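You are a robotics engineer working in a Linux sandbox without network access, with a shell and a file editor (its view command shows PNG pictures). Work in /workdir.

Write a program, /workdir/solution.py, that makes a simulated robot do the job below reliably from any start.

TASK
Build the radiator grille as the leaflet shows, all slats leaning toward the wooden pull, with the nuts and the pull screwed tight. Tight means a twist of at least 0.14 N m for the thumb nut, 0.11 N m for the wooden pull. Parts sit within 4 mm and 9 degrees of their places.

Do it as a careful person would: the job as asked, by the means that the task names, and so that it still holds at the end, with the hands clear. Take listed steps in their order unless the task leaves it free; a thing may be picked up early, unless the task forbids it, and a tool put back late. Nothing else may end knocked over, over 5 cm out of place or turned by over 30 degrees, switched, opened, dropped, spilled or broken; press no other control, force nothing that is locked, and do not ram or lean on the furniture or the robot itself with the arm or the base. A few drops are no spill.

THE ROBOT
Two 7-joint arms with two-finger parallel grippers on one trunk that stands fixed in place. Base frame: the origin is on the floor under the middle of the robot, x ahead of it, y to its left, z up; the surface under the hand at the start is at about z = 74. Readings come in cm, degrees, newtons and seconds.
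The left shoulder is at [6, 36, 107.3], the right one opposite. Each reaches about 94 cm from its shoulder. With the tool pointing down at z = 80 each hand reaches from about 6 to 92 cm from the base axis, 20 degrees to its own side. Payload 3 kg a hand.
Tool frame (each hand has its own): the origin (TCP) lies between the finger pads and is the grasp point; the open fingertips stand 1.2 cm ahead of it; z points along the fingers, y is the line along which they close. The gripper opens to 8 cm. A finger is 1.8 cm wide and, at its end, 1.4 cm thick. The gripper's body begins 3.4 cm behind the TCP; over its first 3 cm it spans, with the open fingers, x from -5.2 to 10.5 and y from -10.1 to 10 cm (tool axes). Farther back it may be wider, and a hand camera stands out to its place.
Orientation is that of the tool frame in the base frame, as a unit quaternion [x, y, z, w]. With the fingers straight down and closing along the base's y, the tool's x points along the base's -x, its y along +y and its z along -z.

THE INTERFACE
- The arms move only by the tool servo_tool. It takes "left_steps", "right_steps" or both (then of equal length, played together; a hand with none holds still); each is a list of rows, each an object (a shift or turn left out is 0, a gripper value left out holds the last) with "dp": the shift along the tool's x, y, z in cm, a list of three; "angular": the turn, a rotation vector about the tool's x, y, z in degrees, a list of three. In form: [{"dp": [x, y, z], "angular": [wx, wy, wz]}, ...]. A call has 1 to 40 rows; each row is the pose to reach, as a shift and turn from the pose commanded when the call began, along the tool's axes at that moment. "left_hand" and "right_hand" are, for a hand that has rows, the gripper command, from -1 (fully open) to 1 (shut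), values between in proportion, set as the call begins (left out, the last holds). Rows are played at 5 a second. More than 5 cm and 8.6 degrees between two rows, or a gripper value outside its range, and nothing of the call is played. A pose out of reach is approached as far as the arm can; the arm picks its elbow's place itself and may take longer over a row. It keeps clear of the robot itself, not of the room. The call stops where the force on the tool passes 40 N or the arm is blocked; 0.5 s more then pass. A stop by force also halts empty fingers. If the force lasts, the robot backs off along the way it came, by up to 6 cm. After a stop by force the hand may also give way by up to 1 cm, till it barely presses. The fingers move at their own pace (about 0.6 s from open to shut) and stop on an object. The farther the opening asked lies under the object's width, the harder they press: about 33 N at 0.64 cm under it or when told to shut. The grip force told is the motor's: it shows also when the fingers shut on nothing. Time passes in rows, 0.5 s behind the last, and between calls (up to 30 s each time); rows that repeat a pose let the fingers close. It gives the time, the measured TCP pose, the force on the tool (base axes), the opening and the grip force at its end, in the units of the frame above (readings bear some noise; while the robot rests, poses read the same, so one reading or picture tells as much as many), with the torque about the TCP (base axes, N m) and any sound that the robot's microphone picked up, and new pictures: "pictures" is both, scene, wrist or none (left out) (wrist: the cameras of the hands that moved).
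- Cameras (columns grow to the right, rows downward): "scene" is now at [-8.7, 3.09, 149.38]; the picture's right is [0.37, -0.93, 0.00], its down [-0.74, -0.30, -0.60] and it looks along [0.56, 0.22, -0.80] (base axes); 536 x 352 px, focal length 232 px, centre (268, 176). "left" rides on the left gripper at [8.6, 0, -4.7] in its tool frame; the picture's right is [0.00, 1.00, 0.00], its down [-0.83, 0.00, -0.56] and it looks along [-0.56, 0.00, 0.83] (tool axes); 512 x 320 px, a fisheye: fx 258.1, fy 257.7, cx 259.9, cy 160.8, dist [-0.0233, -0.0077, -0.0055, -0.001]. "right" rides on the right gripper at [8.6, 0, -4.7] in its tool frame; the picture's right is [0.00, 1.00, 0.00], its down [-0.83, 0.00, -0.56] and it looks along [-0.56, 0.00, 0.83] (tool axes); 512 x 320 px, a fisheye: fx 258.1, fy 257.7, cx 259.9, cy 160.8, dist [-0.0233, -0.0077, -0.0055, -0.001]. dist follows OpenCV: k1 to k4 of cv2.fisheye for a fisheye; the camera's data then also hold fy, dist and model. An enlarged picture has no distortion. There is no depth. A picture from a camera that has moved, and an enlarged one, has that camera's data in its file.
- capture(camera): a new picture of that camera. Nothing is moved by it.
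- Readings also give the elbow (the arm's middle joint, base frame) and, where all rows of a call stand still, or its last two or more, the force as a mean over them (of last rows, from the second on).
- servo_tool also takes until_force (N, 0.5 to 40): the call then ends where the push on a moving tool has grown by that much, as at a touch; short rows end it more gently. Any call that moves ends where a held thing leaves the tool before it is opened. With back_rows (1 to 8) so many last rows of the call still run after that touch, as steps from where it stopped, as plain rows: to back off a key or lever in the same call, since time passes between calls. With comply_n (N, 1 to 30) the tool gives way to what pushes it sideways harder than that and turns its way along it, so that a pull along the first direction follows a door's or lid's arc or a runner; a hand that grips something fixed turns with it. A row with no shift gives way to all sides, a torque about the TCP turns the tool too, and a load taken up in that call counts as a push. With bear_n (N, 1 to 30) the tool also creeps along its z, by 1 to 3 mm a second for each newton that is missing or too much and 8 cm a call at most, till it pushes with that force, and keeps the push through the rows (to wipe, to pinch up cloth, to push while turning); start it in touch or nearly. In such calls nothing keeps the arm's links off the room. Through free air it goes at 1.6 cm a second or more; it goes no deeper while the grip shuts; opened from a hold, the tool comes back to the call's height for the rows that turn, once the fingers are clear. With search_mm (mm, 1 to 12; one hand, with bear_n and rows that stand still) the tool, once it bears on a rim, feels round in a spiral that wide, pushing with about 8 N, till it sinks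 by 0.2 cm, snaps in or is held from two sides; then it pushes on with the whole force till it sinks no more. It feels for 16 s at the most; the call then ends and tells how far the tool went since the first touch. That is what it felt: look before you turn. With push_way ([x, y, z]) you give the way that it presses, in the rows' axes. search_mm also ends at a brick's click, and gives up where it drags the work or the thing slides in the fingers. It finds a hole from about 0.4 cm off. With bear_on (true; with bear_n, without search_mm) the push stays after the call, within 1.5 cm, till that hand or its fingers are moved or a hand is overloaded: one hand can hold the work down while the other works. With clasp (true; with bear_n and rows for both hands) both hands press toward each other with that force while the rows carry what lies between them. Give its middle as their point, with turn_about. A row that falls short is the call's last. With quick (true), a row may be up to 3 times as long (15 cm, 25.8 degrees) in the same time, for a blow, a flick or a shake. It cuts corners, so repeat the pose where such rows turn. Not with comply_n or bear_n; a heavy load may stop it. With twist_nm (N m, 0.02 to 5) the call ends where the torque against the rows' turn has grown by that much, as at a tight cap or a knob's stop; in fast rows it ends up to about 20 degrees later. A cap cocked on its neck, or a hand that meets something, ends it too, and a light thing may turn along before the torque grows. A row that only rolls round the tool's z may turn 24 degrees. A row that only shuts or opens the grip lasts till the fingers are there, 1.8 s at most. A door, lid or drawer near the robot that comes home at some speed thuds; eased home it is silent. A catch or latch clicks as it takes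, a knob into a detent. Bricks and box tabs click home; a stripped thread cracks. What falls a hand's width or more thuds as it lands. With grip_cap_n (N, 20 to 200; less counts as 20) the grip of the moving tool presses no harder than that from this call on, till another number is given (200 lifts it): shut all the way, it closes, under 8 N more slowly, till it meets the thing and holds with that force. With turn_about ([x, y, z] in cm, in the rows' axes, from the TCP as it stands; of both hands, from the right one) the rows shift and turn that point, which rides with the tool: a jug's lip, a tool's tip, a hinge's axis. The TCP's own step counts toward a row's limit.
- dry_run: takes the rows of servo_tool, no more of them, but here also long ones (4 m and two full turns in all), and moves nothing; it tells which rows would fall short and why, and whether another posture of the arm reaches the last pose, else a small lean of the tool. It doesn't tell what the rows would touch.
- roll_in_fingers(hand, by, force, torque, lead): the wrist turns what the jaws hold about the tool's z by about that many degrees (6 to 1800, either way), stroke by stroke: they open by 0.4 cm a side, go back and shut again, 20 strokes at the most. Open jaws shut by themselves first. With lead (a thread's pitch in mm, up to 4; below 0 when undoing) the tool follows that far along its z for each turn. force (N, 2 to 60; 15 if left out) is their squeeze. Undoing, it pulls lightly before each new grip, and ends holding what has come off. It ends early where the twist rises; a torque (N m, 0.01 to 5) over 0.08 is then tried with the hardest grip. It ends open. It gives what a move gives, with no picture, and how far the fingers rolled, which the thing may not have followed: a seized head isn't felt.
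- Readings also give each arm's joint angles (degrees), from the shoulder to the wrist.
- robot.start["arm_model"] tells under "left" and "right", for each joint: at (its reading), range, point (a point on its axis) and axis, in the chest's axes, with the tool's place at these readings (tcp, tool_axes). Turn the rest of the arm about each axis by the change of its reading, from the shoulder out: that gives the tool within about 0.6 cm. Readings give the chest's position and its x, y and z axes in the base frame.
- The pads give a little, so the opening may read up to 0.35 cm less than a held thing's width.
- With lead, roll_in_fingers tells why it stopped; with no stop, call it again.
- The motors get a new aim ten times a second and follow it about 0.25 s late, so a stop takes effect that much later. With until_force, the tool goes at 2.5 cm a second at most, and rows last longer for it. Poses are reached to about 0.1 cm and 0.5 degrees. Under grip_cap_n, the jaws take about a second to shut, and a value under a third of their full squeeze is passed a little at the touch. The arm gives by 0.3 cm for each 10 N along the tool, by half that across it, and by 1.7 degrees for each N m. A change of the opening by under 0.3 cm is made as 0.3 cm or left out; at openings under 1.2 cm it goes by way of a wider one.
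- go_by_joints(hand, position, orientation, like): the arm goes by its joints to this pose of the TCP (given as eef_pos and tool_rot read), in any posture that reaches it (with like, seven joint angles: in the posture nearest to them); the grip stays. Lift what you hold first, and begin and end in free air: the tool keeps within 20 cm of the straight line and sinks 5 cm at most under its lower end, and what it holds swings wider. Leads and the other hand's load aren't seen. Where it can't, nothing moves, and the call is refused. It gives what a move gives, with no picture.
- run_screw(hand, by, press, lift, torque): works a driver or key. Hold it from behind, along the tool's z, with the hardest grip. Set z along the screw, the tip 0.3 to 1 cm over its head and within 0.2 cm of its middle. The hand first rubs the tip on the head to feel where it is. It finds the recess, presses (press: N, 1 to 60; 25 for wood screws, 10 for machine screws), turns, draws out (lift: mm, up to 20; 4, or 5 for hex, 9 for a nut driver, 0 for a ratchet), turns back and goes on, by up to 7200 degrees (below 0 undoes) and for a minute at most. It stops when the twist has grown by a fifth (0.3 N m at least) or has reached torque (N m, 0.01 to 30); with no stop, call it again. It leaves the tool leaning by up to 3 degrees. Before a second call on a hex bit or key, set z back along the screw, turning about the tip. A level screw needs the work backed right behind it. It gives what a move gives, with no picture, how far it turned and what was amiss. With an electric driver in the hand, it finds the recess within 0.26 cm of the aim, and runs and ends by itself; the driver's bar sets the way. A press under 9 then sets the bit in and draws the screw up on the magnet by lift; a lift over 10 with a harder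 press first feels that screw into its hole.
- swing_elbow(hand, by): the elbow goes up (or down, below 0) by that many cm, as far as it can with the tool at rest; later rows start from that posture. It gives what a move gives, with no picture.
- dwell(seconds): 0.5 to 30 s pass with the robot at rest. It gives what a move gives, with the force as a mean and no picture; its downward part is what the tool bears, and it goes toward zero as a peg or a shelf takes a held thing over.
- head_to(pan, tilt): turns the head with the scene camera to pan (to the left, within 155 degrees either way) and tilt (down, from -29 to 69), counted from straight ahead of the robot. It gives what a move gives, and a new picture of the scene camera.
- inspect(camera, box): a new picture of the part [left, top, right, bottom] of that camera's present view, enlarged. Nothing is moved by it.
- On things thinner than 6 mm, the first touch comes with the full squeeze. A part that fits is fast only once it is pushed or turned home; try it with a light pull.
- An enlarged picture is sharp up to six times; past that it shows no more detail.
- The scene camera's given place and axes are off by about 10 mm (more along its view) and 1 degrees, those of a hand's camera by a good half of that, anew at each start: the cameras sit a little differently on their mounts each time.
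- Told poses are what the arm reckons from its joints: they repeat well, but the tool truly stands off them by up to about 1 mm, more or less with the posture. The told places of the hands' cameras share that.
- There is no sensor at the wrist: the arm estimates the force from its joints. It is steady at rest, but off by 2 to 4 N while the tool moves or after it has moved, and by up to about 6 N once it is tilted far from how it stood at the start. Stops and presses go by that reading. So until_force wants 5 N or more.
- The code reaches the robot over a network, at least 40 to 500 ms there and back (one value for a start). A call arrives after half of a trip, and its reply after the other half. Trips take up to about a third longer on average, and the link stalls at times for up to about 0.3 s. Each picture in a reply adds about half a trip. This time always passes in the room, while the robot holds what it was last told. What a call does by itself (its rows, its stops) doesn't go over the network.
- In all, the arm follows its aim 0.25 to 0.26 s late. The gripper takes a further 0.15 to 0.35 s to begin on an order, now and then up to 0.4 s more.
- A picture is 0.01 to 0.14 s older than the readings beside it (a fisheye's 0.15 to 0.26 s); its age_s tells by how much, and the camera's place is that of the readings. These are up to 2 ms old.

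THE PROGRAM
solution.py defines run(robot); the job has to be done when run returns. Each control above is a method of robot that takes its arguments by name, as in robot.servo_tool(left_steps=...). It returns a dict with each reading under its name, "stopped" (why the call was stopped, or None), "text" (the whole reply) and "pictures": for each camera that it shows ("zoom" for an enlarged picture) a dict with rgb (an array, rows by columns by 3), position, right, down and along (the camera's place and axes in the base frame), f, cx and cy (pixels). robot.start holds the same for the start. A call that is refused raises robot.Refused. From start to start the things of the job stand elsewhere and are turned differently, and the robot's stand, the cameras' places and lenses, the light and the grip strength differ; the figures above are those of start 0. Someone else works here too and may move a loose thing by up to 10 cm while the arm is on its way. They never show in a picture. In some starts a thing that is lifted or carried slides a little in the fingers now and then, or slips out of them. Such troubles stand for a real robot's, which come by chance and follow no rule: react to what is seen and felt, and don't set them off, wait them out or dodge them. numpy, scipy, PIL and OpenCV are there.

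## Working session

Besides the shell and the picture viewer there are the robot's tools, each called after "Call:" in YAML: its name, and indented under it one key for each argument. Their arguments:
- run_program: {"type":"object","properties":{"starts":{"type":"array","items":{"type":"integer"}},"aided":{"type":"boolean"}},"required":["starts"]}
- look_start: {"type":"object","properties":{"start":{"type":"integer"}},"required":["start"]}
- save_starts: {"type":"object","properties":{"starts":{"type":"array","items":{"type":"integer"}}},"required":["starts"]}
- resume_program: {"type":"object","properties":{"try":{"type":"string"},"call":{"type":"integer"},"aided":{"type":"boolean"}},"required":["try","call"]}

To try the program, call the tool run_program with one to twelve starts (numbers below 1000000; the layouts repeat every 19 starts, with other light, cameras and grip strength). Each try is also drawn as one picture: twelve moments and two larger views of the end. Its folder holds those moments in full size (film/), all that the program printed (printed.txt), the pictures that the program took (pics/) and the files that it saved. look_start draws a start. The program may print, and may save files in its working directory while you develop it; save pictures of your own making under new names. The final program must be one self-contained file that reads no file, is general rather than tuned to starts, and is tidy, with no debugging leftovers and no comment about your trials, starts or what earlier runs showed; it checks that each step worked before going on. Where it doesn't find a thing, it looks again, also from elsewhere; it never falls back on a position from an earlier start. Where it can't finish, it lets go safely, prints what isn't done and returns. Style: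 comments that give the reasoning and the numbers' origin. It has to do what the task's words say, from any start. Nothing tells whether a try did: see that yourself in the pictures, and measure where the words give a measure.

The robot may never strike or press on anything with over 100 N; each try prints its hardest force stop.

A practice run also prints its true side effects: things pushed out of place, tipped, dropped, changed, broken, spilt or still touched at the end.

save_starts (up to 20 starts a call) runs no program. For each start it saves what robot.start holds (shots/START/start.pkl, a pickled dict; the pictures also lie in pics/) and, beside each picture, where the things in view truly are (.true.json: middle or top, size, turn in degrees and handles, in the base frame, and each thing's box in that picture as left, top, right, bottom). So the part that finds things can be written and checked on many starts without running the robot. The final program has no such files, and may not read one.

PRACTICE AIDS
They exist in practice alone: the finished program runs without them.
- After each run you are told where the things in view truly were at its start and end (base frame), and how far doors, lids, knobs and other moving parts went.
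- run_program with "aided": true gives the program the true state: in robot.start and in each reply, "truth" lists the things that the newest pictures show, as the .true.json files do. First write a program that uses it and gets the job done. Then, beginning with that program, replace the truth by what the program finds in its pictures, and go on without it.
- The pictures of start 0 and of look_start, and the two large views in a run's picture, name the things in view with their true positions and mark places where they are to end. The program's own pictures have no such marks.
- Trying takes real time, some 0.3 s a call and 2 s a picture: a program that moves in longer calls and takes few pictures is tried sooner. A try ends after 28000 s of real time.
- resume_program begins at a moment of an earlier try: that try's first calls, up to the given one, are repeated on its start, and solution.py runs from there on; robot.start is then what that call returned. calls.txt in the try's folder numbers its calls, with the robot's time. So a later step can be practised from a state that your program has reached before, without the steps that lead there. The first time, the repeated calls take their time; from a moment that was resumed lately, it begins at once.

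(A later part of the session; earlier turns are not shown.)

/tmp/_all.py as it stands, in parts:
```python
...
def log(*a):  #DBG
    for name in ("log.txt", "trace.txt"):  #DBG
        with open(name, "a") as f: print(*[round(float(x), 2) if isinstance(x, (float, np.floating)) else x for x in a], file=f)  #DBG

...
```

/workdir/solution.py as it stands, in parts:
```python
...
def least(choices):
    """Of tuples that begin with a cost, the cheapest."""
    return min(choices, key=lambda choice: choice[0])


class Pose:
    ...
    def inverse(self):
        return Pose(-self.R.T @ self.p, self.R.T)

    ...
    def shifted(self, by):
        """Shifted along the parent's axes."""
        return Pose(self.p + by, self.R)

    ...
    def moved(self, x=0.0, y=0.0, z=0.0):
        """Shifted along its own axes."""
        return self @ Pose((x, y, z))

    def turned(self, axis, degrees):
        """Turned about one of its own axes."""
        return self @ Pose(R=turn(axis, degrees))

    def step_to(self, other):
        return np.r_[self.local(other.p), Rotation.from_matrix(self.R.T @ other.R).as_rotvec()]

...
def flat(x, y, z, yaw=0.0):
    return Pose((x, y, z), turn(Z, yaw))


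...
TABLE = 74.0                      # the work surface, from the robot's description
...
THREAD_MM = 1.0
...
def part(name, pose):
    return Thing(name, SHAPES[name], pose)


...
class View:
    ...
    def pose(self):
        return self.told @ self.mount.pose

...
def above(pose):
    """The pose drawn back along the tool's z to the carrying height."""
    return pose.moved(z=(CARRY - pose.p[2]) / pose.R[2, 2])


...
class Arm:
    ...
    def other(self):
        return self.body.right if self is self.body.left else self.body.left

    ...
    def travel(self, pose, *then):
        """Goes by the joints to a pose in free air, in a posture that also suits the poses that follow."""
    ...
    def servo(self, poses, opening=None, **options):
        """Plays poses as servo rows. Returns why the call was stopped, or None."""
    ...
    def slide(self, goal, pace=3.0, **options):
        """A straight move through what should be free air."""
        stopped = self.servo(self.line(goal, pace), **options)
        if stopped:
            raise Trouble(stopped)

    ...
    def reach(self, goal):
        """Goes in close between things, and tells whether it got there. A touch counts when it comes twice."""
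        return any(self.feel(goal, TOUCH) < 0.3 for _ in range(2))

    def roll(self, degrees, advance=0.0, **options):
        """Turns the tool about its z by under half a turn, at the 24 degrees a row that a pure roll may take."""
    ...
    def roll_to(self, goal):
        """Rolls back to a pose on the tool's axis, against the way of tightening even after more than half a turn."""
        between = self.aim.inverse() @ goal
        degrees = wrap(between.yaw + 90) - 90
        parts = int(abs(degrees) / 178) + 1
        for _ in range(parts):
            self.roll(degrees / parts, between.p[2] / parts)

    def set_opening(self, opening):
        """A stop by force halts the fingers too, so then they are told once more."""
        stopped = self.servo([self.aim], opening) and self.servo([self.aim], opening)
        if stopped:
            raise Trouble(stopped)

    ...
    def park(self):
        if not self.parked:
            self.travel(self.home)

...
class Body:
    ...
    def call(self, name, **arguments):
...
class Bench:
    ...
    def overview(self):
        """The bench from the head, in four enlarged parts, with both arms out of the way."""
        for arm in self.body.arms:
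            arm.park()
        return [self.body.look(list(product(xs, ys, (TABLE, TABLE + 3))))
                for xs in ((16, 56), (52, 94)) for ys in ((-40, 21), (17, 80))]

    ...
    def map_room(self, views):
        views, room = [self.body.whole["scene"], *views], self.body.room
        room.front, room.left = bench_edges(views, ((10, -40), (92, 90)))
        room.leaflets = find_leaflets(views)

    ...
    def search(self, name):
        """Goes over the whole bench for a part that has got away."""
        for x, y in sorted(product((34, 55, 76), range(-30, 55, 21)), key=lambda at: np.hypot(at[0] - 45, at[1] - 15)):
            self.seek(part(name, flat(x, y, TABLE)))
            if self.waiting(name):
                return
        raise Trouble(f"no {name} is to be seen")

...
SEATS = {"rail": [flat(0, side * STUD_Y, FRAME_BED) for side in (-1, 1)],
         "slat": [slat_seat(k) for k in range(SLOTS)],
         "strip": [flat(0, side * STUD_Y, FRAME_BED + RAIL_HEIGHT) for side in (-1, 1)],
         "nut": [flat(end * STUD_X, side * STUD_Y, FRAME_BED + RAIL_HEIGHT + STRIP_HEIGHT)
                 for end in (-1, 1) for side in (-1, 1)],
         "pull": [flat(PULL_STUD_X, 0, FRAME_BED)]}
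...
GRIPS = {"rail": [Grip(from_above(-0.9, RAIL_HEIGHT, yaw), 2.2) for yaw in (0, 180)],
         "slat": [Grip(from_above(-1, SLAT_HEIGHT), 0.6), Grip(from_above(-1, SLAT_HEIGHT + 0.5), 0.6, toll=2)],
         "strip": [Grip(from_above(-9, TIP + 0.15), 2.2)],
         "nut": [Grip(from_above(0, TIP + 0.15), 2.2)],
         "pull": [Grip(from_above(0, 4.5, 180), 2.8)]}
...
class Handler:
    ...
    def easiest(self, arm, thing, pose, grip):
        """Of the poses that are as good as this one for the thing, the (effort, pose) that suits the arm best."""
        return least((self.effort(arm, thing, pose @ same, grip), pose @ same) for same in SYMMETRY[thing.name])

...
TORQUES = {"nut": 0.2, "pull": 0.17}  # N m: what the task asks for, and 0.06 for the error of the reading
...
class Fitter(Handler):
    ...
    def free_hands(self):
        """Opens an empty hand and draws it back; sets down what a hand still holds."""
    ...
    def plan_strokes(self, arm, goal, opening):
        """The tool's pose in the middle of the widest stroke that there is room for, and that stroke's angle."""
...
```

View /workdir/out/a.png

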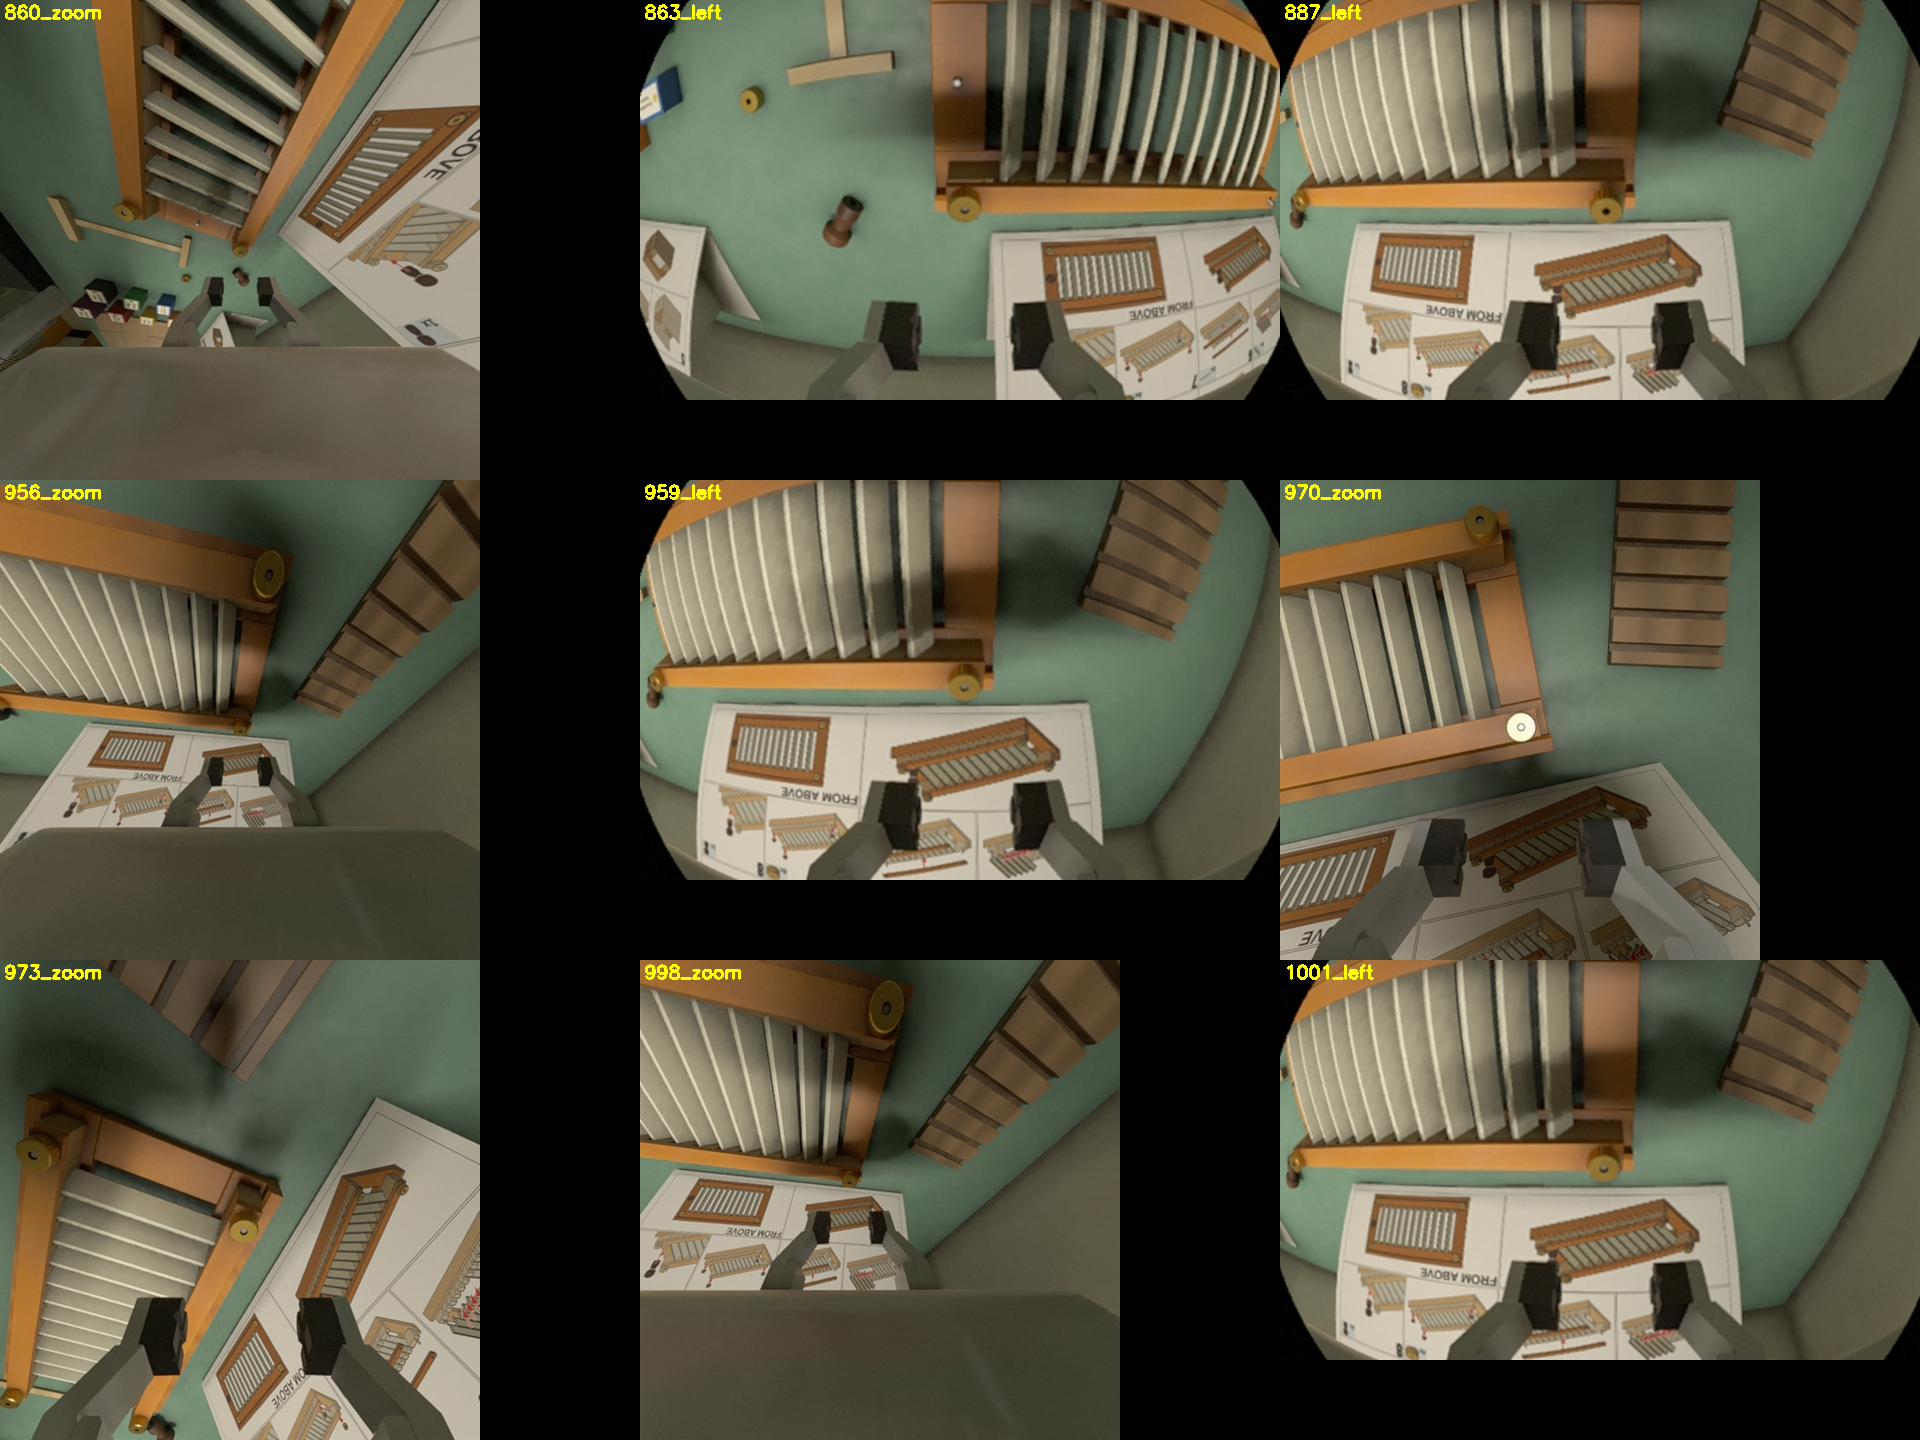

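```bash
cd /workdir; grep -ln "twist_nm\|_moment" dev/*.py runs/*/solution.py 2>/dev/null | head; ls runs | grep -v "_start" | head; ls -d runs/00[0-9]* | tr '\n' ' '; echo; python3 - <<'E'
import glob,re,collections
seq=[]
for f in sorted(glob.glob('runs/03[34]_start*/log.txt')):
    cur=None
    for l in open(f):
        m=re.match(r'\s+turns ([\d.-]+) stroke ([\d.]+)',l)
        if m: cur=[f[5:16],float(m[1]),float(m[2]),[]]; seq.append(cur)
        m=re.search(r'fingers rolled: ([\d.]+) \| strokes: (\d+)(.*)',l)
        if m and cur: cur[3].append((float(m[1]),int(m[2]),'rose' in m[3]))
import numpy as np
for turns in sorted({round(s[1],1) for s in seq}):
    S=[s for s in seq if round(s[1],1)==turns]
    tot=[max(0,int((min(s[1],6)-1)*360/s[2]))*s[2]+sum(r[0] for r in s[3]) for s in S]
    print(turns,len(S),'total deg min/10%/median/max',np.percentile(tot,[0,10,50,100]).round(), collections.Counter(len(s[3]) for s in S))
for s in seq:
    if len(s[3])>=6: print(s)
E
cat dev/rs; cat dev/res.py; cat dev/src/90_debug.py; cat dev/build.py
```

```text
runs/019_start3/solution.py
runs/021_start3/solution.py
runs/023_start3/solution.py
runs/024_start3/solution.py
runs/025_start10/solution.py
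runs/025_start2/solution.py
runs/025_start3/solution.py
runs/025_start9/solution.py
runs/002_start1 runs/003_start3 runs/004_start3 runs/005_start3 runs/006_start3 runs/007_start3 runs/008_start3 runs/009_start3 
5.5 24 total deg min/10%/median/max [2147. 2147. 2147. 2147.] Counter({4: 24})
5.8 96 total deg min/10%/median/max [2164. 2169. 2190. 2738.] Counter({3: 60, 4: 29, 5: 5, 6: 1, 7: 1})
['033_start80', 5.8, 170.0, [(170.0, 2, False), (170.0, 2, False), (170.0, 2, False), (170.0, 2, False), (170.0, 3, False), (2.0, 2, True)]]
['034_start84', 5.8, 170.0, [(170.0, 2, False), (170.0, 2, False), (170.0, 3, False), (170.0, 3, False), (170.0, 2, False), (170.0, 2, False), (18.0, 2, True)]]
#!/bin/bash
# rs RUN PICKLE : build a resume program
cd /workdir/dev; { echo "PATH='/workdir/runs/$1/$2.pkl'"; cat res.py; } > _res.py; python3 build.py $3 _res.py
import sys
def run(robot):
    F = resume(robot, PATH)
    F.find_the_work = F.recover if "/t" in PATH[-10:] else lambda: None
    try:
        F.build()
    except Trouble as trouble:
        print("Giving up", trouble, F.undone())
    else:
        print("built")
    with suppress(Trouble):
        F.free_hands()
def dump(B, name):  #DBG
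    import io  #DBG
    class P(pickle.Pickler):  #DBG
        def persistent_id(self, o):  #DBG
            if o is B.body.robot: return ('robot',)  #DBG
            if isinstance(o, Shape):  #DBG
                for k, v in SHAPES.items():  #DBG
                    if v is o: return ('shape', k)  #DBG
            if isinstance(o, type) and globals().get(o.__name__) is o: return ('class', o.__name__)  #DBG
            if isinstance(o, np.ndarray) and o.ndim == 3 and o.size > 100000: return ('image', o.shape)  #DBG
    with open(name, 'wb') as f: P(f, 2).dump(B)  #DBG
def undump(f, robot):  #DBG
    class U(pickle.Unpickler):  #DBG
        def persistent_load(self, k):  #DBG
            return robot if k[0] == 'robot' else SHAPES[k[1]] if k[0] == 'shape' else globals()[k[1]] if k[0] == 'class' else np.zeros(k[1], np.float32)  #DBG
    return U(f).load()  #DBG
def resume(robot, path):  #DBG
    F = undump(open(path, 'rb'), robot)  #DBG
    F.body.call('dwell', seconds=0.5)  #DBG
    return F  #DBG
import sys,glob,re
# build.py [extra.py] : src + optional test main;  --final strips the debug lines
final='--final' in sys.argv; extra=[a for a in sys.argv[1:] if not a.startswith('--')]
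src=''.join(open(f).read() for f in sorted(glob.glob('/workdir/dev/src/*.py')))
for f in extra: src+='\n\n'+open(f).read()
if final: src=''.join(l for l in src.splitlines(True) if not l.rstrip().endswith('#DBG'))
open('/workdir/solution.py','w').write(src.rstrip()+'\n')
compile(src,'solution.py','exec')
```

```bash
cd /workdir; grep -n "twist_nm\|_moment" runs/019_start3/solution.py runs/025_start3/solution.py | cut -c1-260; grep -h -i "moment\|twist" runs/019_start3/{log,printed,trace}.txt runs/021_start3/{log,printed,trace}.txt runs/023_start3/{log,printed,trace}.txt 2>/dev/null | cut -c1-220 | head -30; grep -h -A3 "rolled" runs/025_start3/trace.txt | head -20 | cut -c1-220; ls runs | head -40 | tr '\n' ' '
```

```text
runs/019_start3/solution.py:3:    def show(r): print(r['clock'],r['left_eef_pos'],r['left_contact_force'],r['left_moment'],r['stopped'])
runs/025_start3/solution.py:1796:            stopped = arm.roll(stroke, pitch * stroke / 360, twist_nm=0.25)
134 ['clock: 662.7', 'right_eef_pos: [48.1, 28.52, 80.56]', 'right_mean force: [0.9, -0.16, 3.14]', 'right_moment: [-0.16, 0.19, 0.11]', 'right_grip_width: 3.26', 'right_gripper_force: 0.0', 'fingers rolled: 1040.0', 'st
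290 ['clock: 719.9', 'right_eef_pos: [48.06, 28.44, 80.49]', 'right_mean force: [-0.92, -0.29, 3.31]', 'right_moment: [-0.09, -0.05, -0.06]', 'right_grip_width: 3.28', 'right_gripper_force: 0.1', 'fingers rolled: 463.0',
301 ['clock: 729.6', 'right_eef_pos: [48.07, 28.42, 80.5]', 'right_mean force: [0.09, 0.2, 2.52]', 'right_moment: [-0.03, -0.13, 0.12]', 'right_grip_width: 2.05', 'right_gripper_force: 28.8', "right joints allow a turn a
510 ['clock: 783.6', 'right_eef_pos: [48.12, 28.49, 80.52]', 'right_moment: [-0.34, -0.06, 0.15]', 'right_grip_width: 2.11', 'right_gripper_force: 29.4', "right joints allow a turn about the tool's z of: [40.0, -310.0]"]
   [roll_in_fingers 630s] fingers rolled: 150.0 | strokes: 2
630    rolled [47.51 -3.64 80.57] [ 24.1  31.1  18.7 120.8 -18.8  31.  -50.6] None
632    roll -150 [47.57 -3.73 80.74] [ 53.1  29.7  -9.  121.1   9.4  30.   80.1] F [-0.7 -1.5  1.7] w 3.44
633    servo 2 [47.58 -3.68 80.75] err [-0.02 -0.03  0.1 ] [-0.13  0.32 -0.01] F [-0.4 -1.7  1.6] w 3.44 0.0
   [roll_in_fingers 641s] fingers rolled: 150.0 | strokes: 2
641    rolled [47.44 -3.82 80.69] [ 20.7  31.8  22.1 120.5 -22.1  31.6 -48.3] None
643    roll -150 [47.52 -3.87 80.71] [ 50.1  29.5  -5.9 121.1   6.7  29.6  82.1] F [0.3 0.5 2.3] w 3.29
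644    servo 2 [47.58 -3.66 80.61] err [-0.02 -0.01 -0.04] [ 0.3  -0.13 -0.01] F [-1.8 -1.1  2.8] w 3.29 0.1
   [roll_in_fingers 653s] fingers rolled: 150.0 | strokes: 2
653    rolled [47.45 -3.84 80.58] [ 19.9  32.1  22.9 120.5 -23.   31.5 -47.9] None
655    roll -150 [47.41 -3.84 80.66] [ 49.6  29.4  -5.4 121.6   6.1  28.9  82.9] F [-0.8  0.6  2.1] w 3.28
656    servo 2 [47.6  -3.65 80.64] err [ 0.   -0.   -0.01] [-0.11 -0.04 -0.01] F [-1.3 -0.8  2.5] w 3.28 0.0
   [roll_in_fingers 664s] fingers rolled: 150.0 | strokes: 2
664    rolled [47.44 -3.81 80.6 ] [ 19.8  32.1  23.  120.5 -23.5  31.7 -47.2] None
666    roll -150 [47.49 -3.84 80.7 ] [ 49.4  29.4  -5.3 121.4   5.4  29.1  83.7] F [-1.3  0.6  2.5] w 3.42
667    servo 2 [47.61 -3.67 80.66] err [ 0.01 -0.02  0.01] [ 0.26 -0.02 -0.16] F [-1.4 -0.6  2.4] w 3.42 0.1
   [roll_in_fingers 676s] fingers rolled: 150.0 | strokes: 2
676    rolled [47.43 -3.82 80.61] [ 19.1  32.2  23.7 120.5 -23.7  31.6 -47. ] None
678    roll -150 [47.5  -3.74 80.65] [ 48.7  29.4  -4.7 121.4   5.3  29.2  83.4] F [-0.4  0.   2.4] w 3.44
679    servo 2 [47.6  -3.57 80.65] err [ 0.    0.08 -0.  ] [ 0.06  0.15 -0.01] F [-0.8  0.4  2.8] w 3.44 0.0
002_start1 003_start3 004_start3 005_start3 006_start3 007_start3 008_start3 009_start3 010_start3 011_start3 012_start0 012_start3 012_start5 012_start8 013_start19 013_start20 013_start21 013_start22 013_start23 013_start24 013_start25 013_start26 013_start27 013_start28 014_start29 014_start30 014_start31 014_start32 014_start33 014_start34 014_start35 014_start36 014_start37 015_start3 016_start3 017_start3 018_start3 019_start3 020_start3 021_start3 
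```

```bash
cd /workdir; cat > dev/probe.py <<'E'
build_it = run


def run(robot):
    if robot.start["clock"] < 100:
        return build_it(robot)
    F = Fitter(robot)
    B = F.bench
    x, y, yaw = (53.8, 10.1, -88.2) if robot.start["clock"] > 2000 else (63.5, 19.2, -92.9)
    B.frame = part("frame", flat(x, y, TABLE, yaw))
    B.map_room(B.overview())
    B.fitted = [part(name, B.frame.pose @ seat) for name in SEATS for seat in SEATS[name]]
    for thing in [t for t in B.fitted if t.name in TORQUES]:
        try:
            grip, = GRIPS[thing.name]
            _, place, arm = least((e + a.call_out, p, a) for e, p, a in
                                  [(*F.easiest(a, thing, thing.pose, grip), a) for a in F.body.arms])
            middle, stroke = F.plan_strokes(arm, (place @ grip.pose).shifted(0.1 * Z), grip.opening + 0.5)
            arm.other.park()
            arm.travel(above(middle), middle)
            arm.set_opening(grip.opening)
            arm.slide(middle.moved(z=-3))
            arm.reach(middle)
            arm.roll(min(stroke / 2, 45))

            def undo(step):
                arm.servo([arm.aim.turned(Z, -step)])
                return F.body.call("dwell", seconds=0.5)[arm.side + "_moment"][2]

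            free = [undo(2) for _ in range(5)]
            arm.set_opening(0)
            width = arm.opening
            held = [undo(step) for step in [1] * 6 + [2] * 7 + [5] * 8]
            print(thing.name, thing.pose.p.round(1), arm.side, "width", width, "\n  open ", free, "\n  shut ", held)
            arm.set_opening(grip.opening)
            arm.slide(arm.aim.moved(z=-3))
        except Trouble as trouble:
            print(thing.name, "trouble", trouble)
            F.free_hands()
    F.free_hands()
E
cat dev/final_035.py > solution.py; printf '\n\n' >> solution.py; cat dev/probe.py >> solution.py; python3 -c "import ast;ast.parse(open('solution.py').read())"; tail -1 runs/035_start103/calls.txt; tail -1 runs/035_start109/calls.txt
```

```text
1028 2257.4 s go_by_joints
907 1757.9 s go_by_joints
```

Call:
resume_program:
  try: "035_start103"
  call: 1028

```text
start 103: the program crashed; ended at 2137 s after 0 calls; force stops 0; side effects: none; picture: runs/036_start103/film.png
truly, at the start (base frame, cm): grille frame middle [53.8, 10.0, 77.1], turned -88.0 degrees; slotted rail middle [26.9, 14.0, 75.5], turned -89.0 degrees; cover strip middle [42.8, -13.2, 75.6], turned 3.0 degrees; slotted rail middle [35.6, 10.9, 75.5], turned -87.0 degrees; cover strip middle [43.1, -18.6, 75.6], turned 3.0 degrees; louvre slat middle [27.0, 46.8, 75.8], turned -12.0 degrees; louvre slat middle [30.0, 46.2, 75.8], turned -12.0 degrees; louvre slat middle [32.9, 45.6, 75.8], turned -12.0 degrees; louvre slat middle [35.8, 44.9, 75.8], turned -12.0 degrees; louvre slat middle [38.8, 44.3, 75.8], turned -12.0 degrees; louvre slat middle [41.7, 43.7, 75.8], turned -12.0 degrees; louvre slat middle [44.6, 43.0, 75.8], turned -12.0 degrees; louvre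 slat middle [47.6, 42.4, 75.8], turned -12.0 degrees; louvre slat middle [50.5, 41.7, 75.8], turned -12.0 degrees; louvre slat middle [53.4, 41.1, 75.8], turned -12.0 degrees; louvre slat middle [56.4, 40.5, 75.8], turned -12.0 degrees
truly, at the end (base frame, cm): grille frame middle [53.7, 10.2, 77.1], turned -89.0 degrees; slotted rail middle [61.1, 10.4, 76.9], turned -89.0 degrees; cover strip middle [46.4, 10.1, 78.8], turned 91.0 degrees; slotted rail middle [46.3, 10.1, 76.9], turned -89.0 degrees; cover strip middle [61.1, 10.3, 78.8], turned 91.0 degrees; louvre slat middle [54.0, -2.7, 77.1], turned -89.0 degrees; louvre slat middle [53.9, -0.1, 77.1], turned 91.0 degrees; louvre slat middle [53.9, 2.5, 77.1], turned 91.0 degrees; louvre slat middle [53.8, 5.1, 77.1], turned 91.0 degrees; louvre slat middle [53.8, 7.7, 77.1], turned -89.0 degrees; louvre slat middle [53.8, 10.3, 77.1], turned -89.0 degrees; louvre slat middle [53.6, 15.5, 77.1], turned -89.0 degrees; louvre slat middle [53.7, 12.9, 77.1], turned 91.0 degrees; louvre slat middle [53.5, 23.3, 77.1], turned -89.0 degrees; louvre slat middle [53.6, 18.1, 77.1], turned -89.0 degrees; louvre slat middle [53.5, 20.7, 77.1], turned -89.0 degrees
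Traceback (most recent call last):
  File "solution.py", line 2499, in run
    F = Fitter(robot)
  File "solution.py", line 2185, in __init__
    super().__init__(robot)
    ~~~~~~~~~~~~~~~~^^^^^^^
  File "solution.py", line 1953, in __init__
    self.body = Body(robot)
                ~~~~^^^^^^^
  File "solution.py", line 1443, in __init__
    self.arms = self.left, self.right = Arm(self, "left"), Arm(self, "right")
                                        ~~~^^^^^^^^^^^^^^
  File "solution.py", line 1223, in __init__
    self.told_camera = self.pose.inverse() @ View(body.robot.start["pictures"][side], self.mount).told
                                                  ~~~~~~~~~~~~~~~~~~~~~~~~~~~~^^^^^^
KeyError: 'left'
```

```bash
cd /workdir; python3 - <<'E'
s=open('dev/probe.py').read()
s=s.replace('''    F = Fitter(robot)
''','''    robot.start["pictures"] = {c: robot.capture(camera=c)["pictures"][c] for c in ("scene", "left", "right")}
    F = Fitter(robot)
    for arm in F.body.arms:
        arm.aim = arm.pose
''').replace("(53.8, 10.1, -88.2)","(53.7, 10.2, -88.9)")
open('dev/probe.py','w').write(s)
E
cat dev/final_035.py > solution.py; printf '\n\n' >> solution.py; cat dev/probe.py >> solution.py; python3 -c "import ast;ast.parse(open('solution.py').read())"; head -14 dev/probe.py
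```

```text
build_it = run


def run(robot):
    if robot.start["clock"] < 100:
        return build_it(robot)
    robot.start["pictures"] = {c: robot.capture(camera=c)["pictures"][c] for c in ("scene", "left", "right")}
    F = Fitter(robot)
    for arm in F.body.arms:
        arm.aim = arm.pose
    B = F.bench
    x, y, yaw = (53.7, 10.2, -88.9) if robot.start["clock"] > 2000 else (63.5, 19.2, -92.9)
    B.frame = part("frame", flat(x, y, TABLE, yaw))
    B.map_room(B.overview())
```

Call:
resume_program:
  try: "035_start103"
  call: 1028

```text
start 103: the program ran to its end; ended at 2537 s after 315 calls; force stops 0; side effects: none; picture: runs/037_start103/film.png
truly, at the start (base frame, cm): grille frame middle [53.8, 10.0, 77.1], turned -88.0 degrees; slotted rail middle [26.9, 14.0, 75.5], turned -89.0 degrees; cover strip middle [42.8, -13.2, 75.6], turned 3.0 degrees; slotted rail middle [35.6, 10.9, 75.5], turned -87.0 degrees; cover strip middle [43.1, -18.6, 75.6], turned 3.0 degrees; louvre slat middle [27.0, 46.8, 75.8], turned -12.0 degrees; louvre slat middle [30.0, 46.2, 75.8], turned -12.0 degrees; louvre slat middle [32.9, 45.6, 75.8], turned -12.0 degrees; louvre slat middle [35.8, 44.9, 75.8], turned -12.0 degrees; louvre slat middle [38.8, 44.3, 75.8], turned -12.0 degrees; louvre slat middle [41.7, 43.7, 75.8], turned -12.0 degrees; louvre slat middle [44.6, 43.0, 75.8], turned -12.0 degrees; louvre slat middle [47.6, 42.4, 75.8], turned -12.0 degrees; louvre slat middle [50.5, 41.7, 75.8], turned -12.0 degrees; louvre slat middle [53.4, 41.1, 75.8], turned -12.0 degrees; louvre slat middle [56.4, 40.5, 75.8], turned -12.0 degrees
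truly, at the end (base frame, cm): grille frame middle [53.7, 10.3, 77.1], turned -89.0 degrees; slotted rail middle [61.1, 10.4, 76.9], turned -89.0 degrees; cover strip middle [46.3, 10.2, 78.8], turned 91.0 degrees; slotted rail middle [46.2, 10.2, 76.9], turned -89.0 degrees; cover strip middle [61.1, 10.3, 78.8], turned 91.0 degrees; louvre slat middle [53.9, -2.7, 77.1], turned -89.0 degrees; louvre slat middle [53.8, -0.1, 77.1], turned 91.0 degrees; louvre slat middle [53.8, 2.5, 77.1], turned 91.0 degrees; louvre slat middle [53.7, 5.1, 77.1], turned 91.0 degrees; louvre slat middle [53.7, 7.7, 77.1], turned -89.0 degrees; louvre slat middle [53.7, 10.3, 77.1], turned -89.0 degrees; louvre slat middle [53.6, 15.5, 77.1], turned -89.0 degrees; louvre slat middle [53.7, 12.9, 77.1], turned 91.0 degrees; louvre slat middle [53.4, 23.3, 77.1], turned -89.0 degrees; louvre slat middle [53.6, 18.1, 77.1], turned -89.0 degrees; louvre slat middle [53.4, 20.7, 77.1], turned -89.0 degrees
nut [46.  26.3 79.2] right width 2.05 
  open  [-0.02, -0.04, -0.02, -0.04, -0.03] 
  shut  [-0.12, -0.02, -0.09, 0.0, -0.09, 0.01, -0.14, -0.06, 0.05, 0.08, -0.01, -0.01, 0.01, -0.11, 0.0, -0.04, 0.0, 0.01, 0.02, -0.06, 0.02]
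nut [60.8 26.5 79.2] left width 0.53 
  open  [0.11, 0.25, 0.24, 0.13, 0.06] 
  shut  [0.07, 0.02, 0.15, 0.07, 0.02, -0.04, 0.12, 0.09, 0.17, 0.08, 0.08, 0.02, 0.03, -0.06, 0.11, 0.08, 0.1, 0.15, 0.09, 0.1, -0.01]
nut [46.6 -6.1 79.2] left width 2.13 
  open  [0.13, 0.03, 0.04, 0.14, 0.11] 
  shut  [0.08, 0.04, 0.07, 0.13, 0.13, 0.11, -0.01, 0.0, 0.07, 0.25, 0.16, 0.16, 0.14, 0.02, 0.11, 0.04, 0.16, -0.15, 0.08, 0.0, 0.34]
nut [61.4 -5.9 79.2] left width 0.53 
  open  [0.09, 0.1, 0.09, 0.02, 0.15] 
  shut  [0.12, 0.07, 0.02, -0.03, 0.02, 0.01, 0.11, 0.0, 0.12, 0.14, 0.08, 0.04, 0.06, 0.17, 0.07, 0.13, 0.11, 0.15, 0.14, 0.09, 0.19]
pull [54.  -6.5 75.4] left width 0.0 
  open  [0.13, 0.01, 0.05, 0.07, 0.13] 
  shut  [0.08, 0.13, 0.14, 0.06, 0.0, 0.02, 0.14, 0.09, 0.13, 0.12, 0.15, -0.02, 0.04, 0.05, 0.13, 0.1, 0.02, 0.19, 0.18, 0.07, 0.15]
```

```bash
cd /workdir; ls runs | tail -3
```

```text
035_start111
036_start103
037_start103
```

```bash
cd /workdir; cp dev/final_035.py solution.py; ls runs/037_start103/pics | grep png | sort -n | tail -8 | tr '\n' ' '; ls runs/036_start103/film runs/035_start103/film | tr '\n' ' '; python3 - <<'E'
import cv2, numpy as np, glob, os
T=[]
for d in '035_start103','036_start103':
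    f=sorted(glob.glob(f'runs/{d}/film/*.png'))[-1]; im=cv2.imread(f); print(f,im.shape)
    h,w=im.shape[:2]; im=cv2.resize(im[int(h*.25):int(h*.8),int(w*.3):int(w*.85)],(900,600),interpolation=cv2.INTER_CUBIC)
    cv2.putText(im,d+' end',(4,22),0,0.8,(0,255,255),2); T.append(im)
U=[]
for d in '035_start103','036_start103':
    im=cv2.imread(f'runs/{d}/film.png'); U.append(cv2.resize(im[600:,640:],(900,562),interpolation=cv2.INTER_CUBIC))
cv2.imwrite('out/a.png',np.vstack([np.hstack(T),np.hstack(U)]))
E
```

```text
1100_scene.png 1101_left.png 1102_right.png 1103_zoom.png 1104_zoom.png 1105_zoom.png 1106_zoom.png runs/035_start103/film: 00_0s.png 01_48s.png 02_123s.png 03_197s.png 04_314s.png 05_486s.png 06_769s.png 07_948s.png 08_1171s.png 09_1468s.png 10_1914s.png 11_2258s.png  runs/036_start103/film: 00_0s.png 01_48s.png 02_109s.png 03_197s.png 04_314s.png 05_486s.png 06_730s.png 07_900s.png 08_1111s.png 09_1449s.png 10_1795s.png 11_2137s.png runs/035_start103/film/11_2258s.png (400, 640, 3)
runs/036_start103/film/11_2137s.png (400, 640, 3)
```

View /workdir/out/a.png

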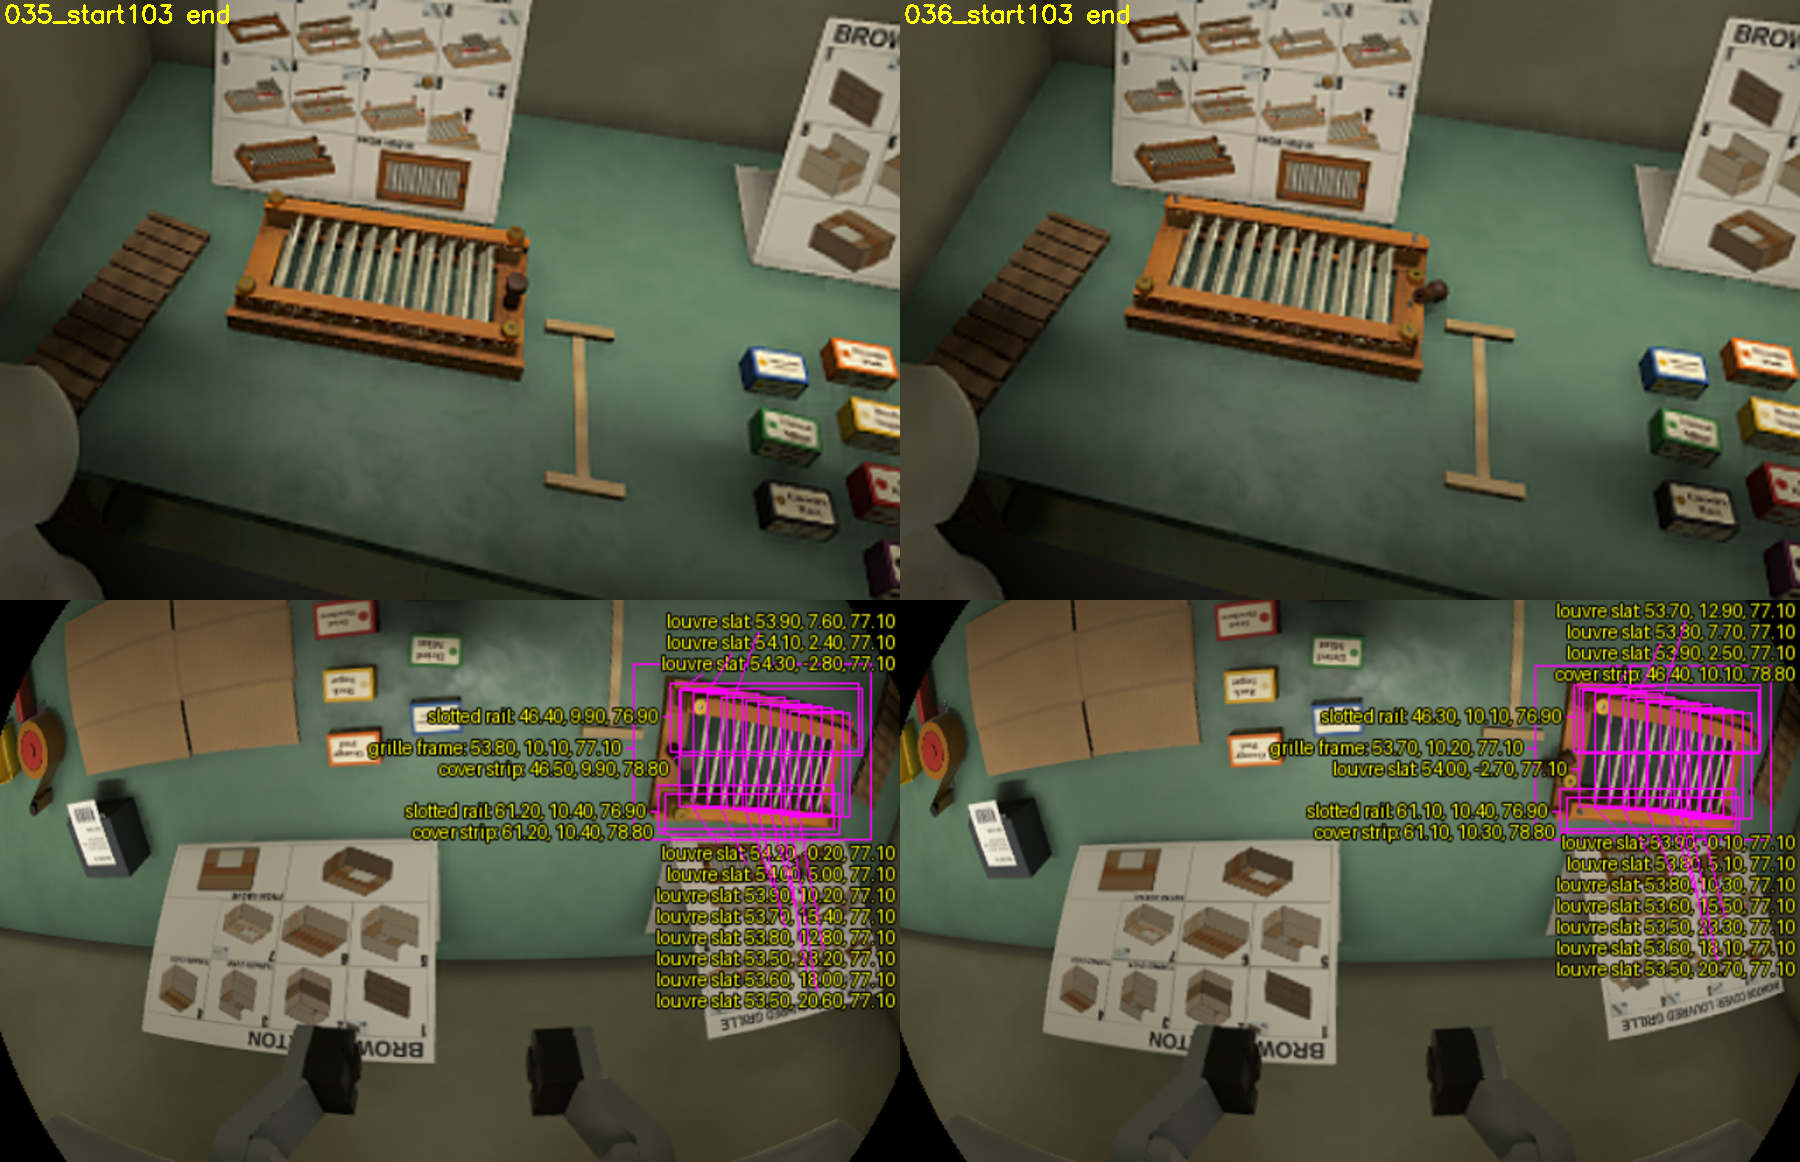

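```bash
cd /workdir; cat > dev/probe.py <<'E'
build_it = run


def run(robot):
    if robot.start["clock"] < 100:
        return build_it(robot)
    robot.start["pictures"] = {c: robot.capture(camera=c)["pictures"][c] for c in ("scene", "left", "right")}
    F = Fitter(robot)
    B = F.bench
    B.frame = part("frame", flat(53.7, 10.2, TABLE, -88.9))
    B.map_room(B.overview())
    B.fitted = [part(name, B.frame.pose @ seat) for name in SEATS for seat in SEATS[name]]
    for thing in [t for t in B.fitted if t.name == "nut" and t.pose.p[0] < 50]:
        grip, = GRIPS[thing.name]
        _, place, arm = least((e + a.call_out, p, a) for e, p, a in
                              [(*F.easiest(a, thing, thing.pose, grip), a) for a in F.body.arms])
        middle, stroke = F.plan_strokes(arm, (place @ grip.pose).shifted(0.1 * Z), grip.opening + 0.5)
        arm.other.park()
        arm.travel(above(middle), middle)
        arm.set_opening(grip.opening)
        arm.slide(middle.moved(z=-3))
        arm.reach(middle)
        start = middle.turned(Z, -stroke / 2)
        arm.roll(stroke / 2)
        arm.set_opening(0)
        arm.roll(-110)
        arm.set_opening(grip.opening)
        print(thing.name, thing.pose.p.round(1), arm.side, stroke)
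        for _ in range(8):
            arm.roll_to(start)
            arm.slide(start)
            reply = F.body.call("roll_in_fingers", hand=arm.side, by=stroke, force=15,
                                torque=TORQUES[thing.name], lead=THREAD_MM)
            arm.aim = arm.pose
            print("  ", [l for l in reply["text"].splitlines() if l.startswith(("fingers", "strokes", "stopped"))])
            if "rose to the torque" in reply["text"]:
                break
        arm.slide(middle)
        arm.set_opening(0)
        zero = arm.pose

        def at(angle):
            step = arm.aim.step_to(middle.turned(Z, angle))
            first = F.body.call("servo_tool", **{arm.side + "_steps": [{"angular": np.degrees(step[3:]).tolist()}]})
            arm.aim = middle.turned(Z, angle)
            ms = [first[arm.side + "_moment"][2]]
            ms += [F.body.call("dwell", seconds=0.5)[arm.side + "_moment"][2] for _ in range(3)]
            return f"   {angle:4d} got {(zero.inverse() @ arm.pose).yaw:6.2f} mean {np.mean(ms):5.2f} {ms}"

        for angle in [0, -2, -4, -8, -20, -40, -60, -55, -50, -40, -30, -24, -18, -14, -10, -7, -4, -2, 0, 2, 4, 7, 10]:
            print(at(angle))
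        arm.set_opening(grip.opening)
        arm.slide(arm.aim.moved(z=-3))
    F.free_hands()
E
cat dev/final_035.py > solution.py; printf '\n\n' >> solution.py; cat dev/probe.py >> solution.py; python3 -c "import ast;ast.parse(open('solution.py').read())"
```

```text
(no output)
```

Call:
resume_program:
  try: "035_start103"
  call: 1028

```text
start 103: the program ran to its end; ended at 2477 s after 228 calls; force stops 0; side effects: none; picture: runs/038_start103/film.png
truly, at the start (base frame, cm): grille frame middle [53.8, 10.0, 77.1], turned -88.0 degrees; slotted rail middle [26.9, 14.0, 75.5], turned -89.0 degrees; cover strip middle [42.8, -13.2, 75.6], turned 3.0 degrees; slotted rail middle [35.6, 10.9, 75.5], turned -87.0 degrees; cover strip middle [43.1, -18.6, 75.6], turned 3.0 degrees; louvre slat middle [27.0, 46.8, 75.8], turned -12.0 degrees; louvre slat middle [30.0, 46.2, 75.8], turned -12.0 degrees; louvre slat middle [32.9, 45.6, 75.8], turned -12.0 degrees; louvre slat middle [35.8, 44.9, 75.8], turned -12.0 degrees; louvre slat middle [38.8, 44.3, 75.8], turned -12.0 degrees; louvre slat middle [41.7, 43.7, 75.8], turned -12.0 degrees; louvre slat middle [44.6, 43.0, 75.8], turned -12.0 degrees; louvre slat middle [47.6, 42.4, 75.8], turned -12.0 degrees; louvre slat middle [50.5, 41.7, 75.8], turned -12.0 degrees; louvre slat middle [53.4, 41.1, 75.8], turned -12.0 degrees; louvre slat middle [56.4, 40.5, 75.8], turned -12.0 degrees
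truly, at the end (base frame, cm): grille frame middle [53.7, 10.1, 77.1], turned -89.0 degrees; slotted rail middle [61.0, 10.3, 76.9], turned -89.0 degrees; cover strip middle [46.2, 10.0, 78.8], turned 91.0 degrees; slotted rail middle [46.2, 10.0, 76.9], turned -89.0 degrees; cover strip middle [61.1, 10.2, 78.8], turned 91.0 degrees; louvre slat middle [54.0, -2.8, 77.1], turned -89.0 degrees; louvre slat middle [53.8, -0.2, 77.1], turned 91.0 degrees; louvre slat middle [53.8, 2.4, 77.1], turned 91.0 degrees; louvre slat middle [53.7, 5.0, 77.1], turned 91.0 degrees; louvre slat middle [53.7, 7.6, 77.1], turned -89.0 degrees; louvre slat middle [53.7, 10.2, 77.1], turned -89.0 degrees; louvre slat middle [53.6, 15.4, 77.1], turned -89.0 degrees; louvre slat middle [53.6, 12.8, 77.1], turned 91.0 degrees; louvre slat middle [53.4, 23.2, 77.1], turned -89.0 degrees; louvre slat middle [53.5, 18.0, 77.1], turned -89.0 degrees; louvre slat middle [53.4, 20.6, 77.1], turned -89.0 degrees
6, -0.05, -0.03, -0.07]
    -40 got -39.68 mean  0.04 [0.07, 0.03, 0.06, 0.02]
    -60 got -59.87 mean  0.02 [0.04, 0.02, 0.02, 0.01]
    -55 got -55.20 mean  0.10 [0.11, 0.11, 0.09, 0.09]
    -50 got -49.98 mean -0.06 [-0.03, -0.07, -0.07, -0.07]
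    -40 got -40.04 mean -0.02 [-0.02, -0.02, -0.02, -0.03]
    -30 got -30.18 mean  0.07 [0.08, 0.05, 0.07, 0.06]
    -24 got -24.24 mean  0.09 [0.13, 0.08, 0.07, 0.07]
    -18 got -18.03 mean -0.08 [-0.11, -0.13, -0.05, -0.04]
    -14 got -13.90 mean  0.13 [0.17, 0.16, 0.13, 0.07]
    -10 got -10.11 mean  0.06 [0.14, 0.07, -0.01, 0.02]
     -7 got  -7.09 mean  0.07 [0.12, 0.04, 0.04, 0.07]
     -4 got  -4.23 mean  0.05 [0.14, 0.02, 0.05, 0.0]
     -2 got  -2.36 mean  0.13 [0.19, 0.11, 0.09, 0.14]
      0 got  -0.41 mean  0.19 [0.24, 0.14, 0.13, 0.26]
      2 got   1.70 mean  0.16 [0.28, 0.11, 0.19, 0.07]
      4 got   3.57 mean  0.14 [0.18, 0.21, 0.04, 0.14]
      7 got   6.73 mean  0.20 [0.28, 0.21, 0.21, 0.1]
     10 got   9.65 mean  0.13 [0.24, 0.12, 0.09, 0.06]
nut [46.6 -6.1 79.2] right 170.0
   ['fingers rolled: 170.0', 'strokes: 2']
   ['fingers rolled: 18.0', 'strokes: 2', 'stopped: the twist at the wrist rose to the torque asked for']
      0 got   0.00 mean -0.14 [-0.17, -0.08, -0.23, -0.09]
     -2 got  -1.88 mean -0.21 [-0.3, -0.22, -0.23, -0.1]
     -4 got  -3.92 mean -0.22 [-0.3, -0.19, -0.27, -0.13]
     -8 got  -8.06 mean -0.08 [-0.1, -0.08, -0.07, -0.06]
    -20 got -20.06 mean  0.11 [0.09, 0.1, 0.12, 0.13]
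    -40 got -40.04 mean  0.05 [-0.02, 0.12, 0.07, 0.05]
    -60 got -60.21 mean  0.05 [0.05, 0.05, 0.05, 0.04]
    -55 got -55.33 mean  0.03 [0.07, 0.05, 0.01, 0.0]
    -50 got -50.15 mean -0.03 [-0.02, -0.03, -0.01, -0.04]
    -40 got -40.14 mean -0.01 [0.04, -0.03, -0.04, -0.02]
    -30 got -30.16 mean  0.12 [0.22, 0.06, 0.1, 0.11]
    -24 got -24.20 mean  0.23 [0.24, 0.2, 0.2, 0.28]
    -18 got -18.36 mean  0.11 [0.14, 0.11, 0.1, 0.1]
    -14 got -14.06 mean  0.04 [0.15, -0.02, 0.02, 0.03]
    -10 got -10.33 mean  0.11 [0.16, 0.14, 0.07, 0.07]
     -7 got  -7.25 mean  0.11 [0.19, 0.1, 0.07, 0.07]
     -4 got  -4.24 mean -0.04 [0.0, -0.03, -0.04, -0.11]
     -2 got  -1.97 mean -0.14 [-0.09, -0.2, -0.12, -0.14]
      0 got  -0.09 mean -0.08 [-0.05, -0.09, -0.06, -0.11]
      2 got   2.11 mean -0.01 [0.03, 0.01, -0.07, -0.02]
      4 got   3.76 mean -0.06 [-0.04, -0.1, -0.05, -0.06]
      7 got   6.78 mean  0.05 [0.15, 0.05, -0.05, 0.03]
     10 got   9.61 mean  0.12 [0.18, 0.09, 0.14, 0.08]
```

```bash
cd /workdir; cp dev/final_035.py solution.py
```

```text
(no output)
```

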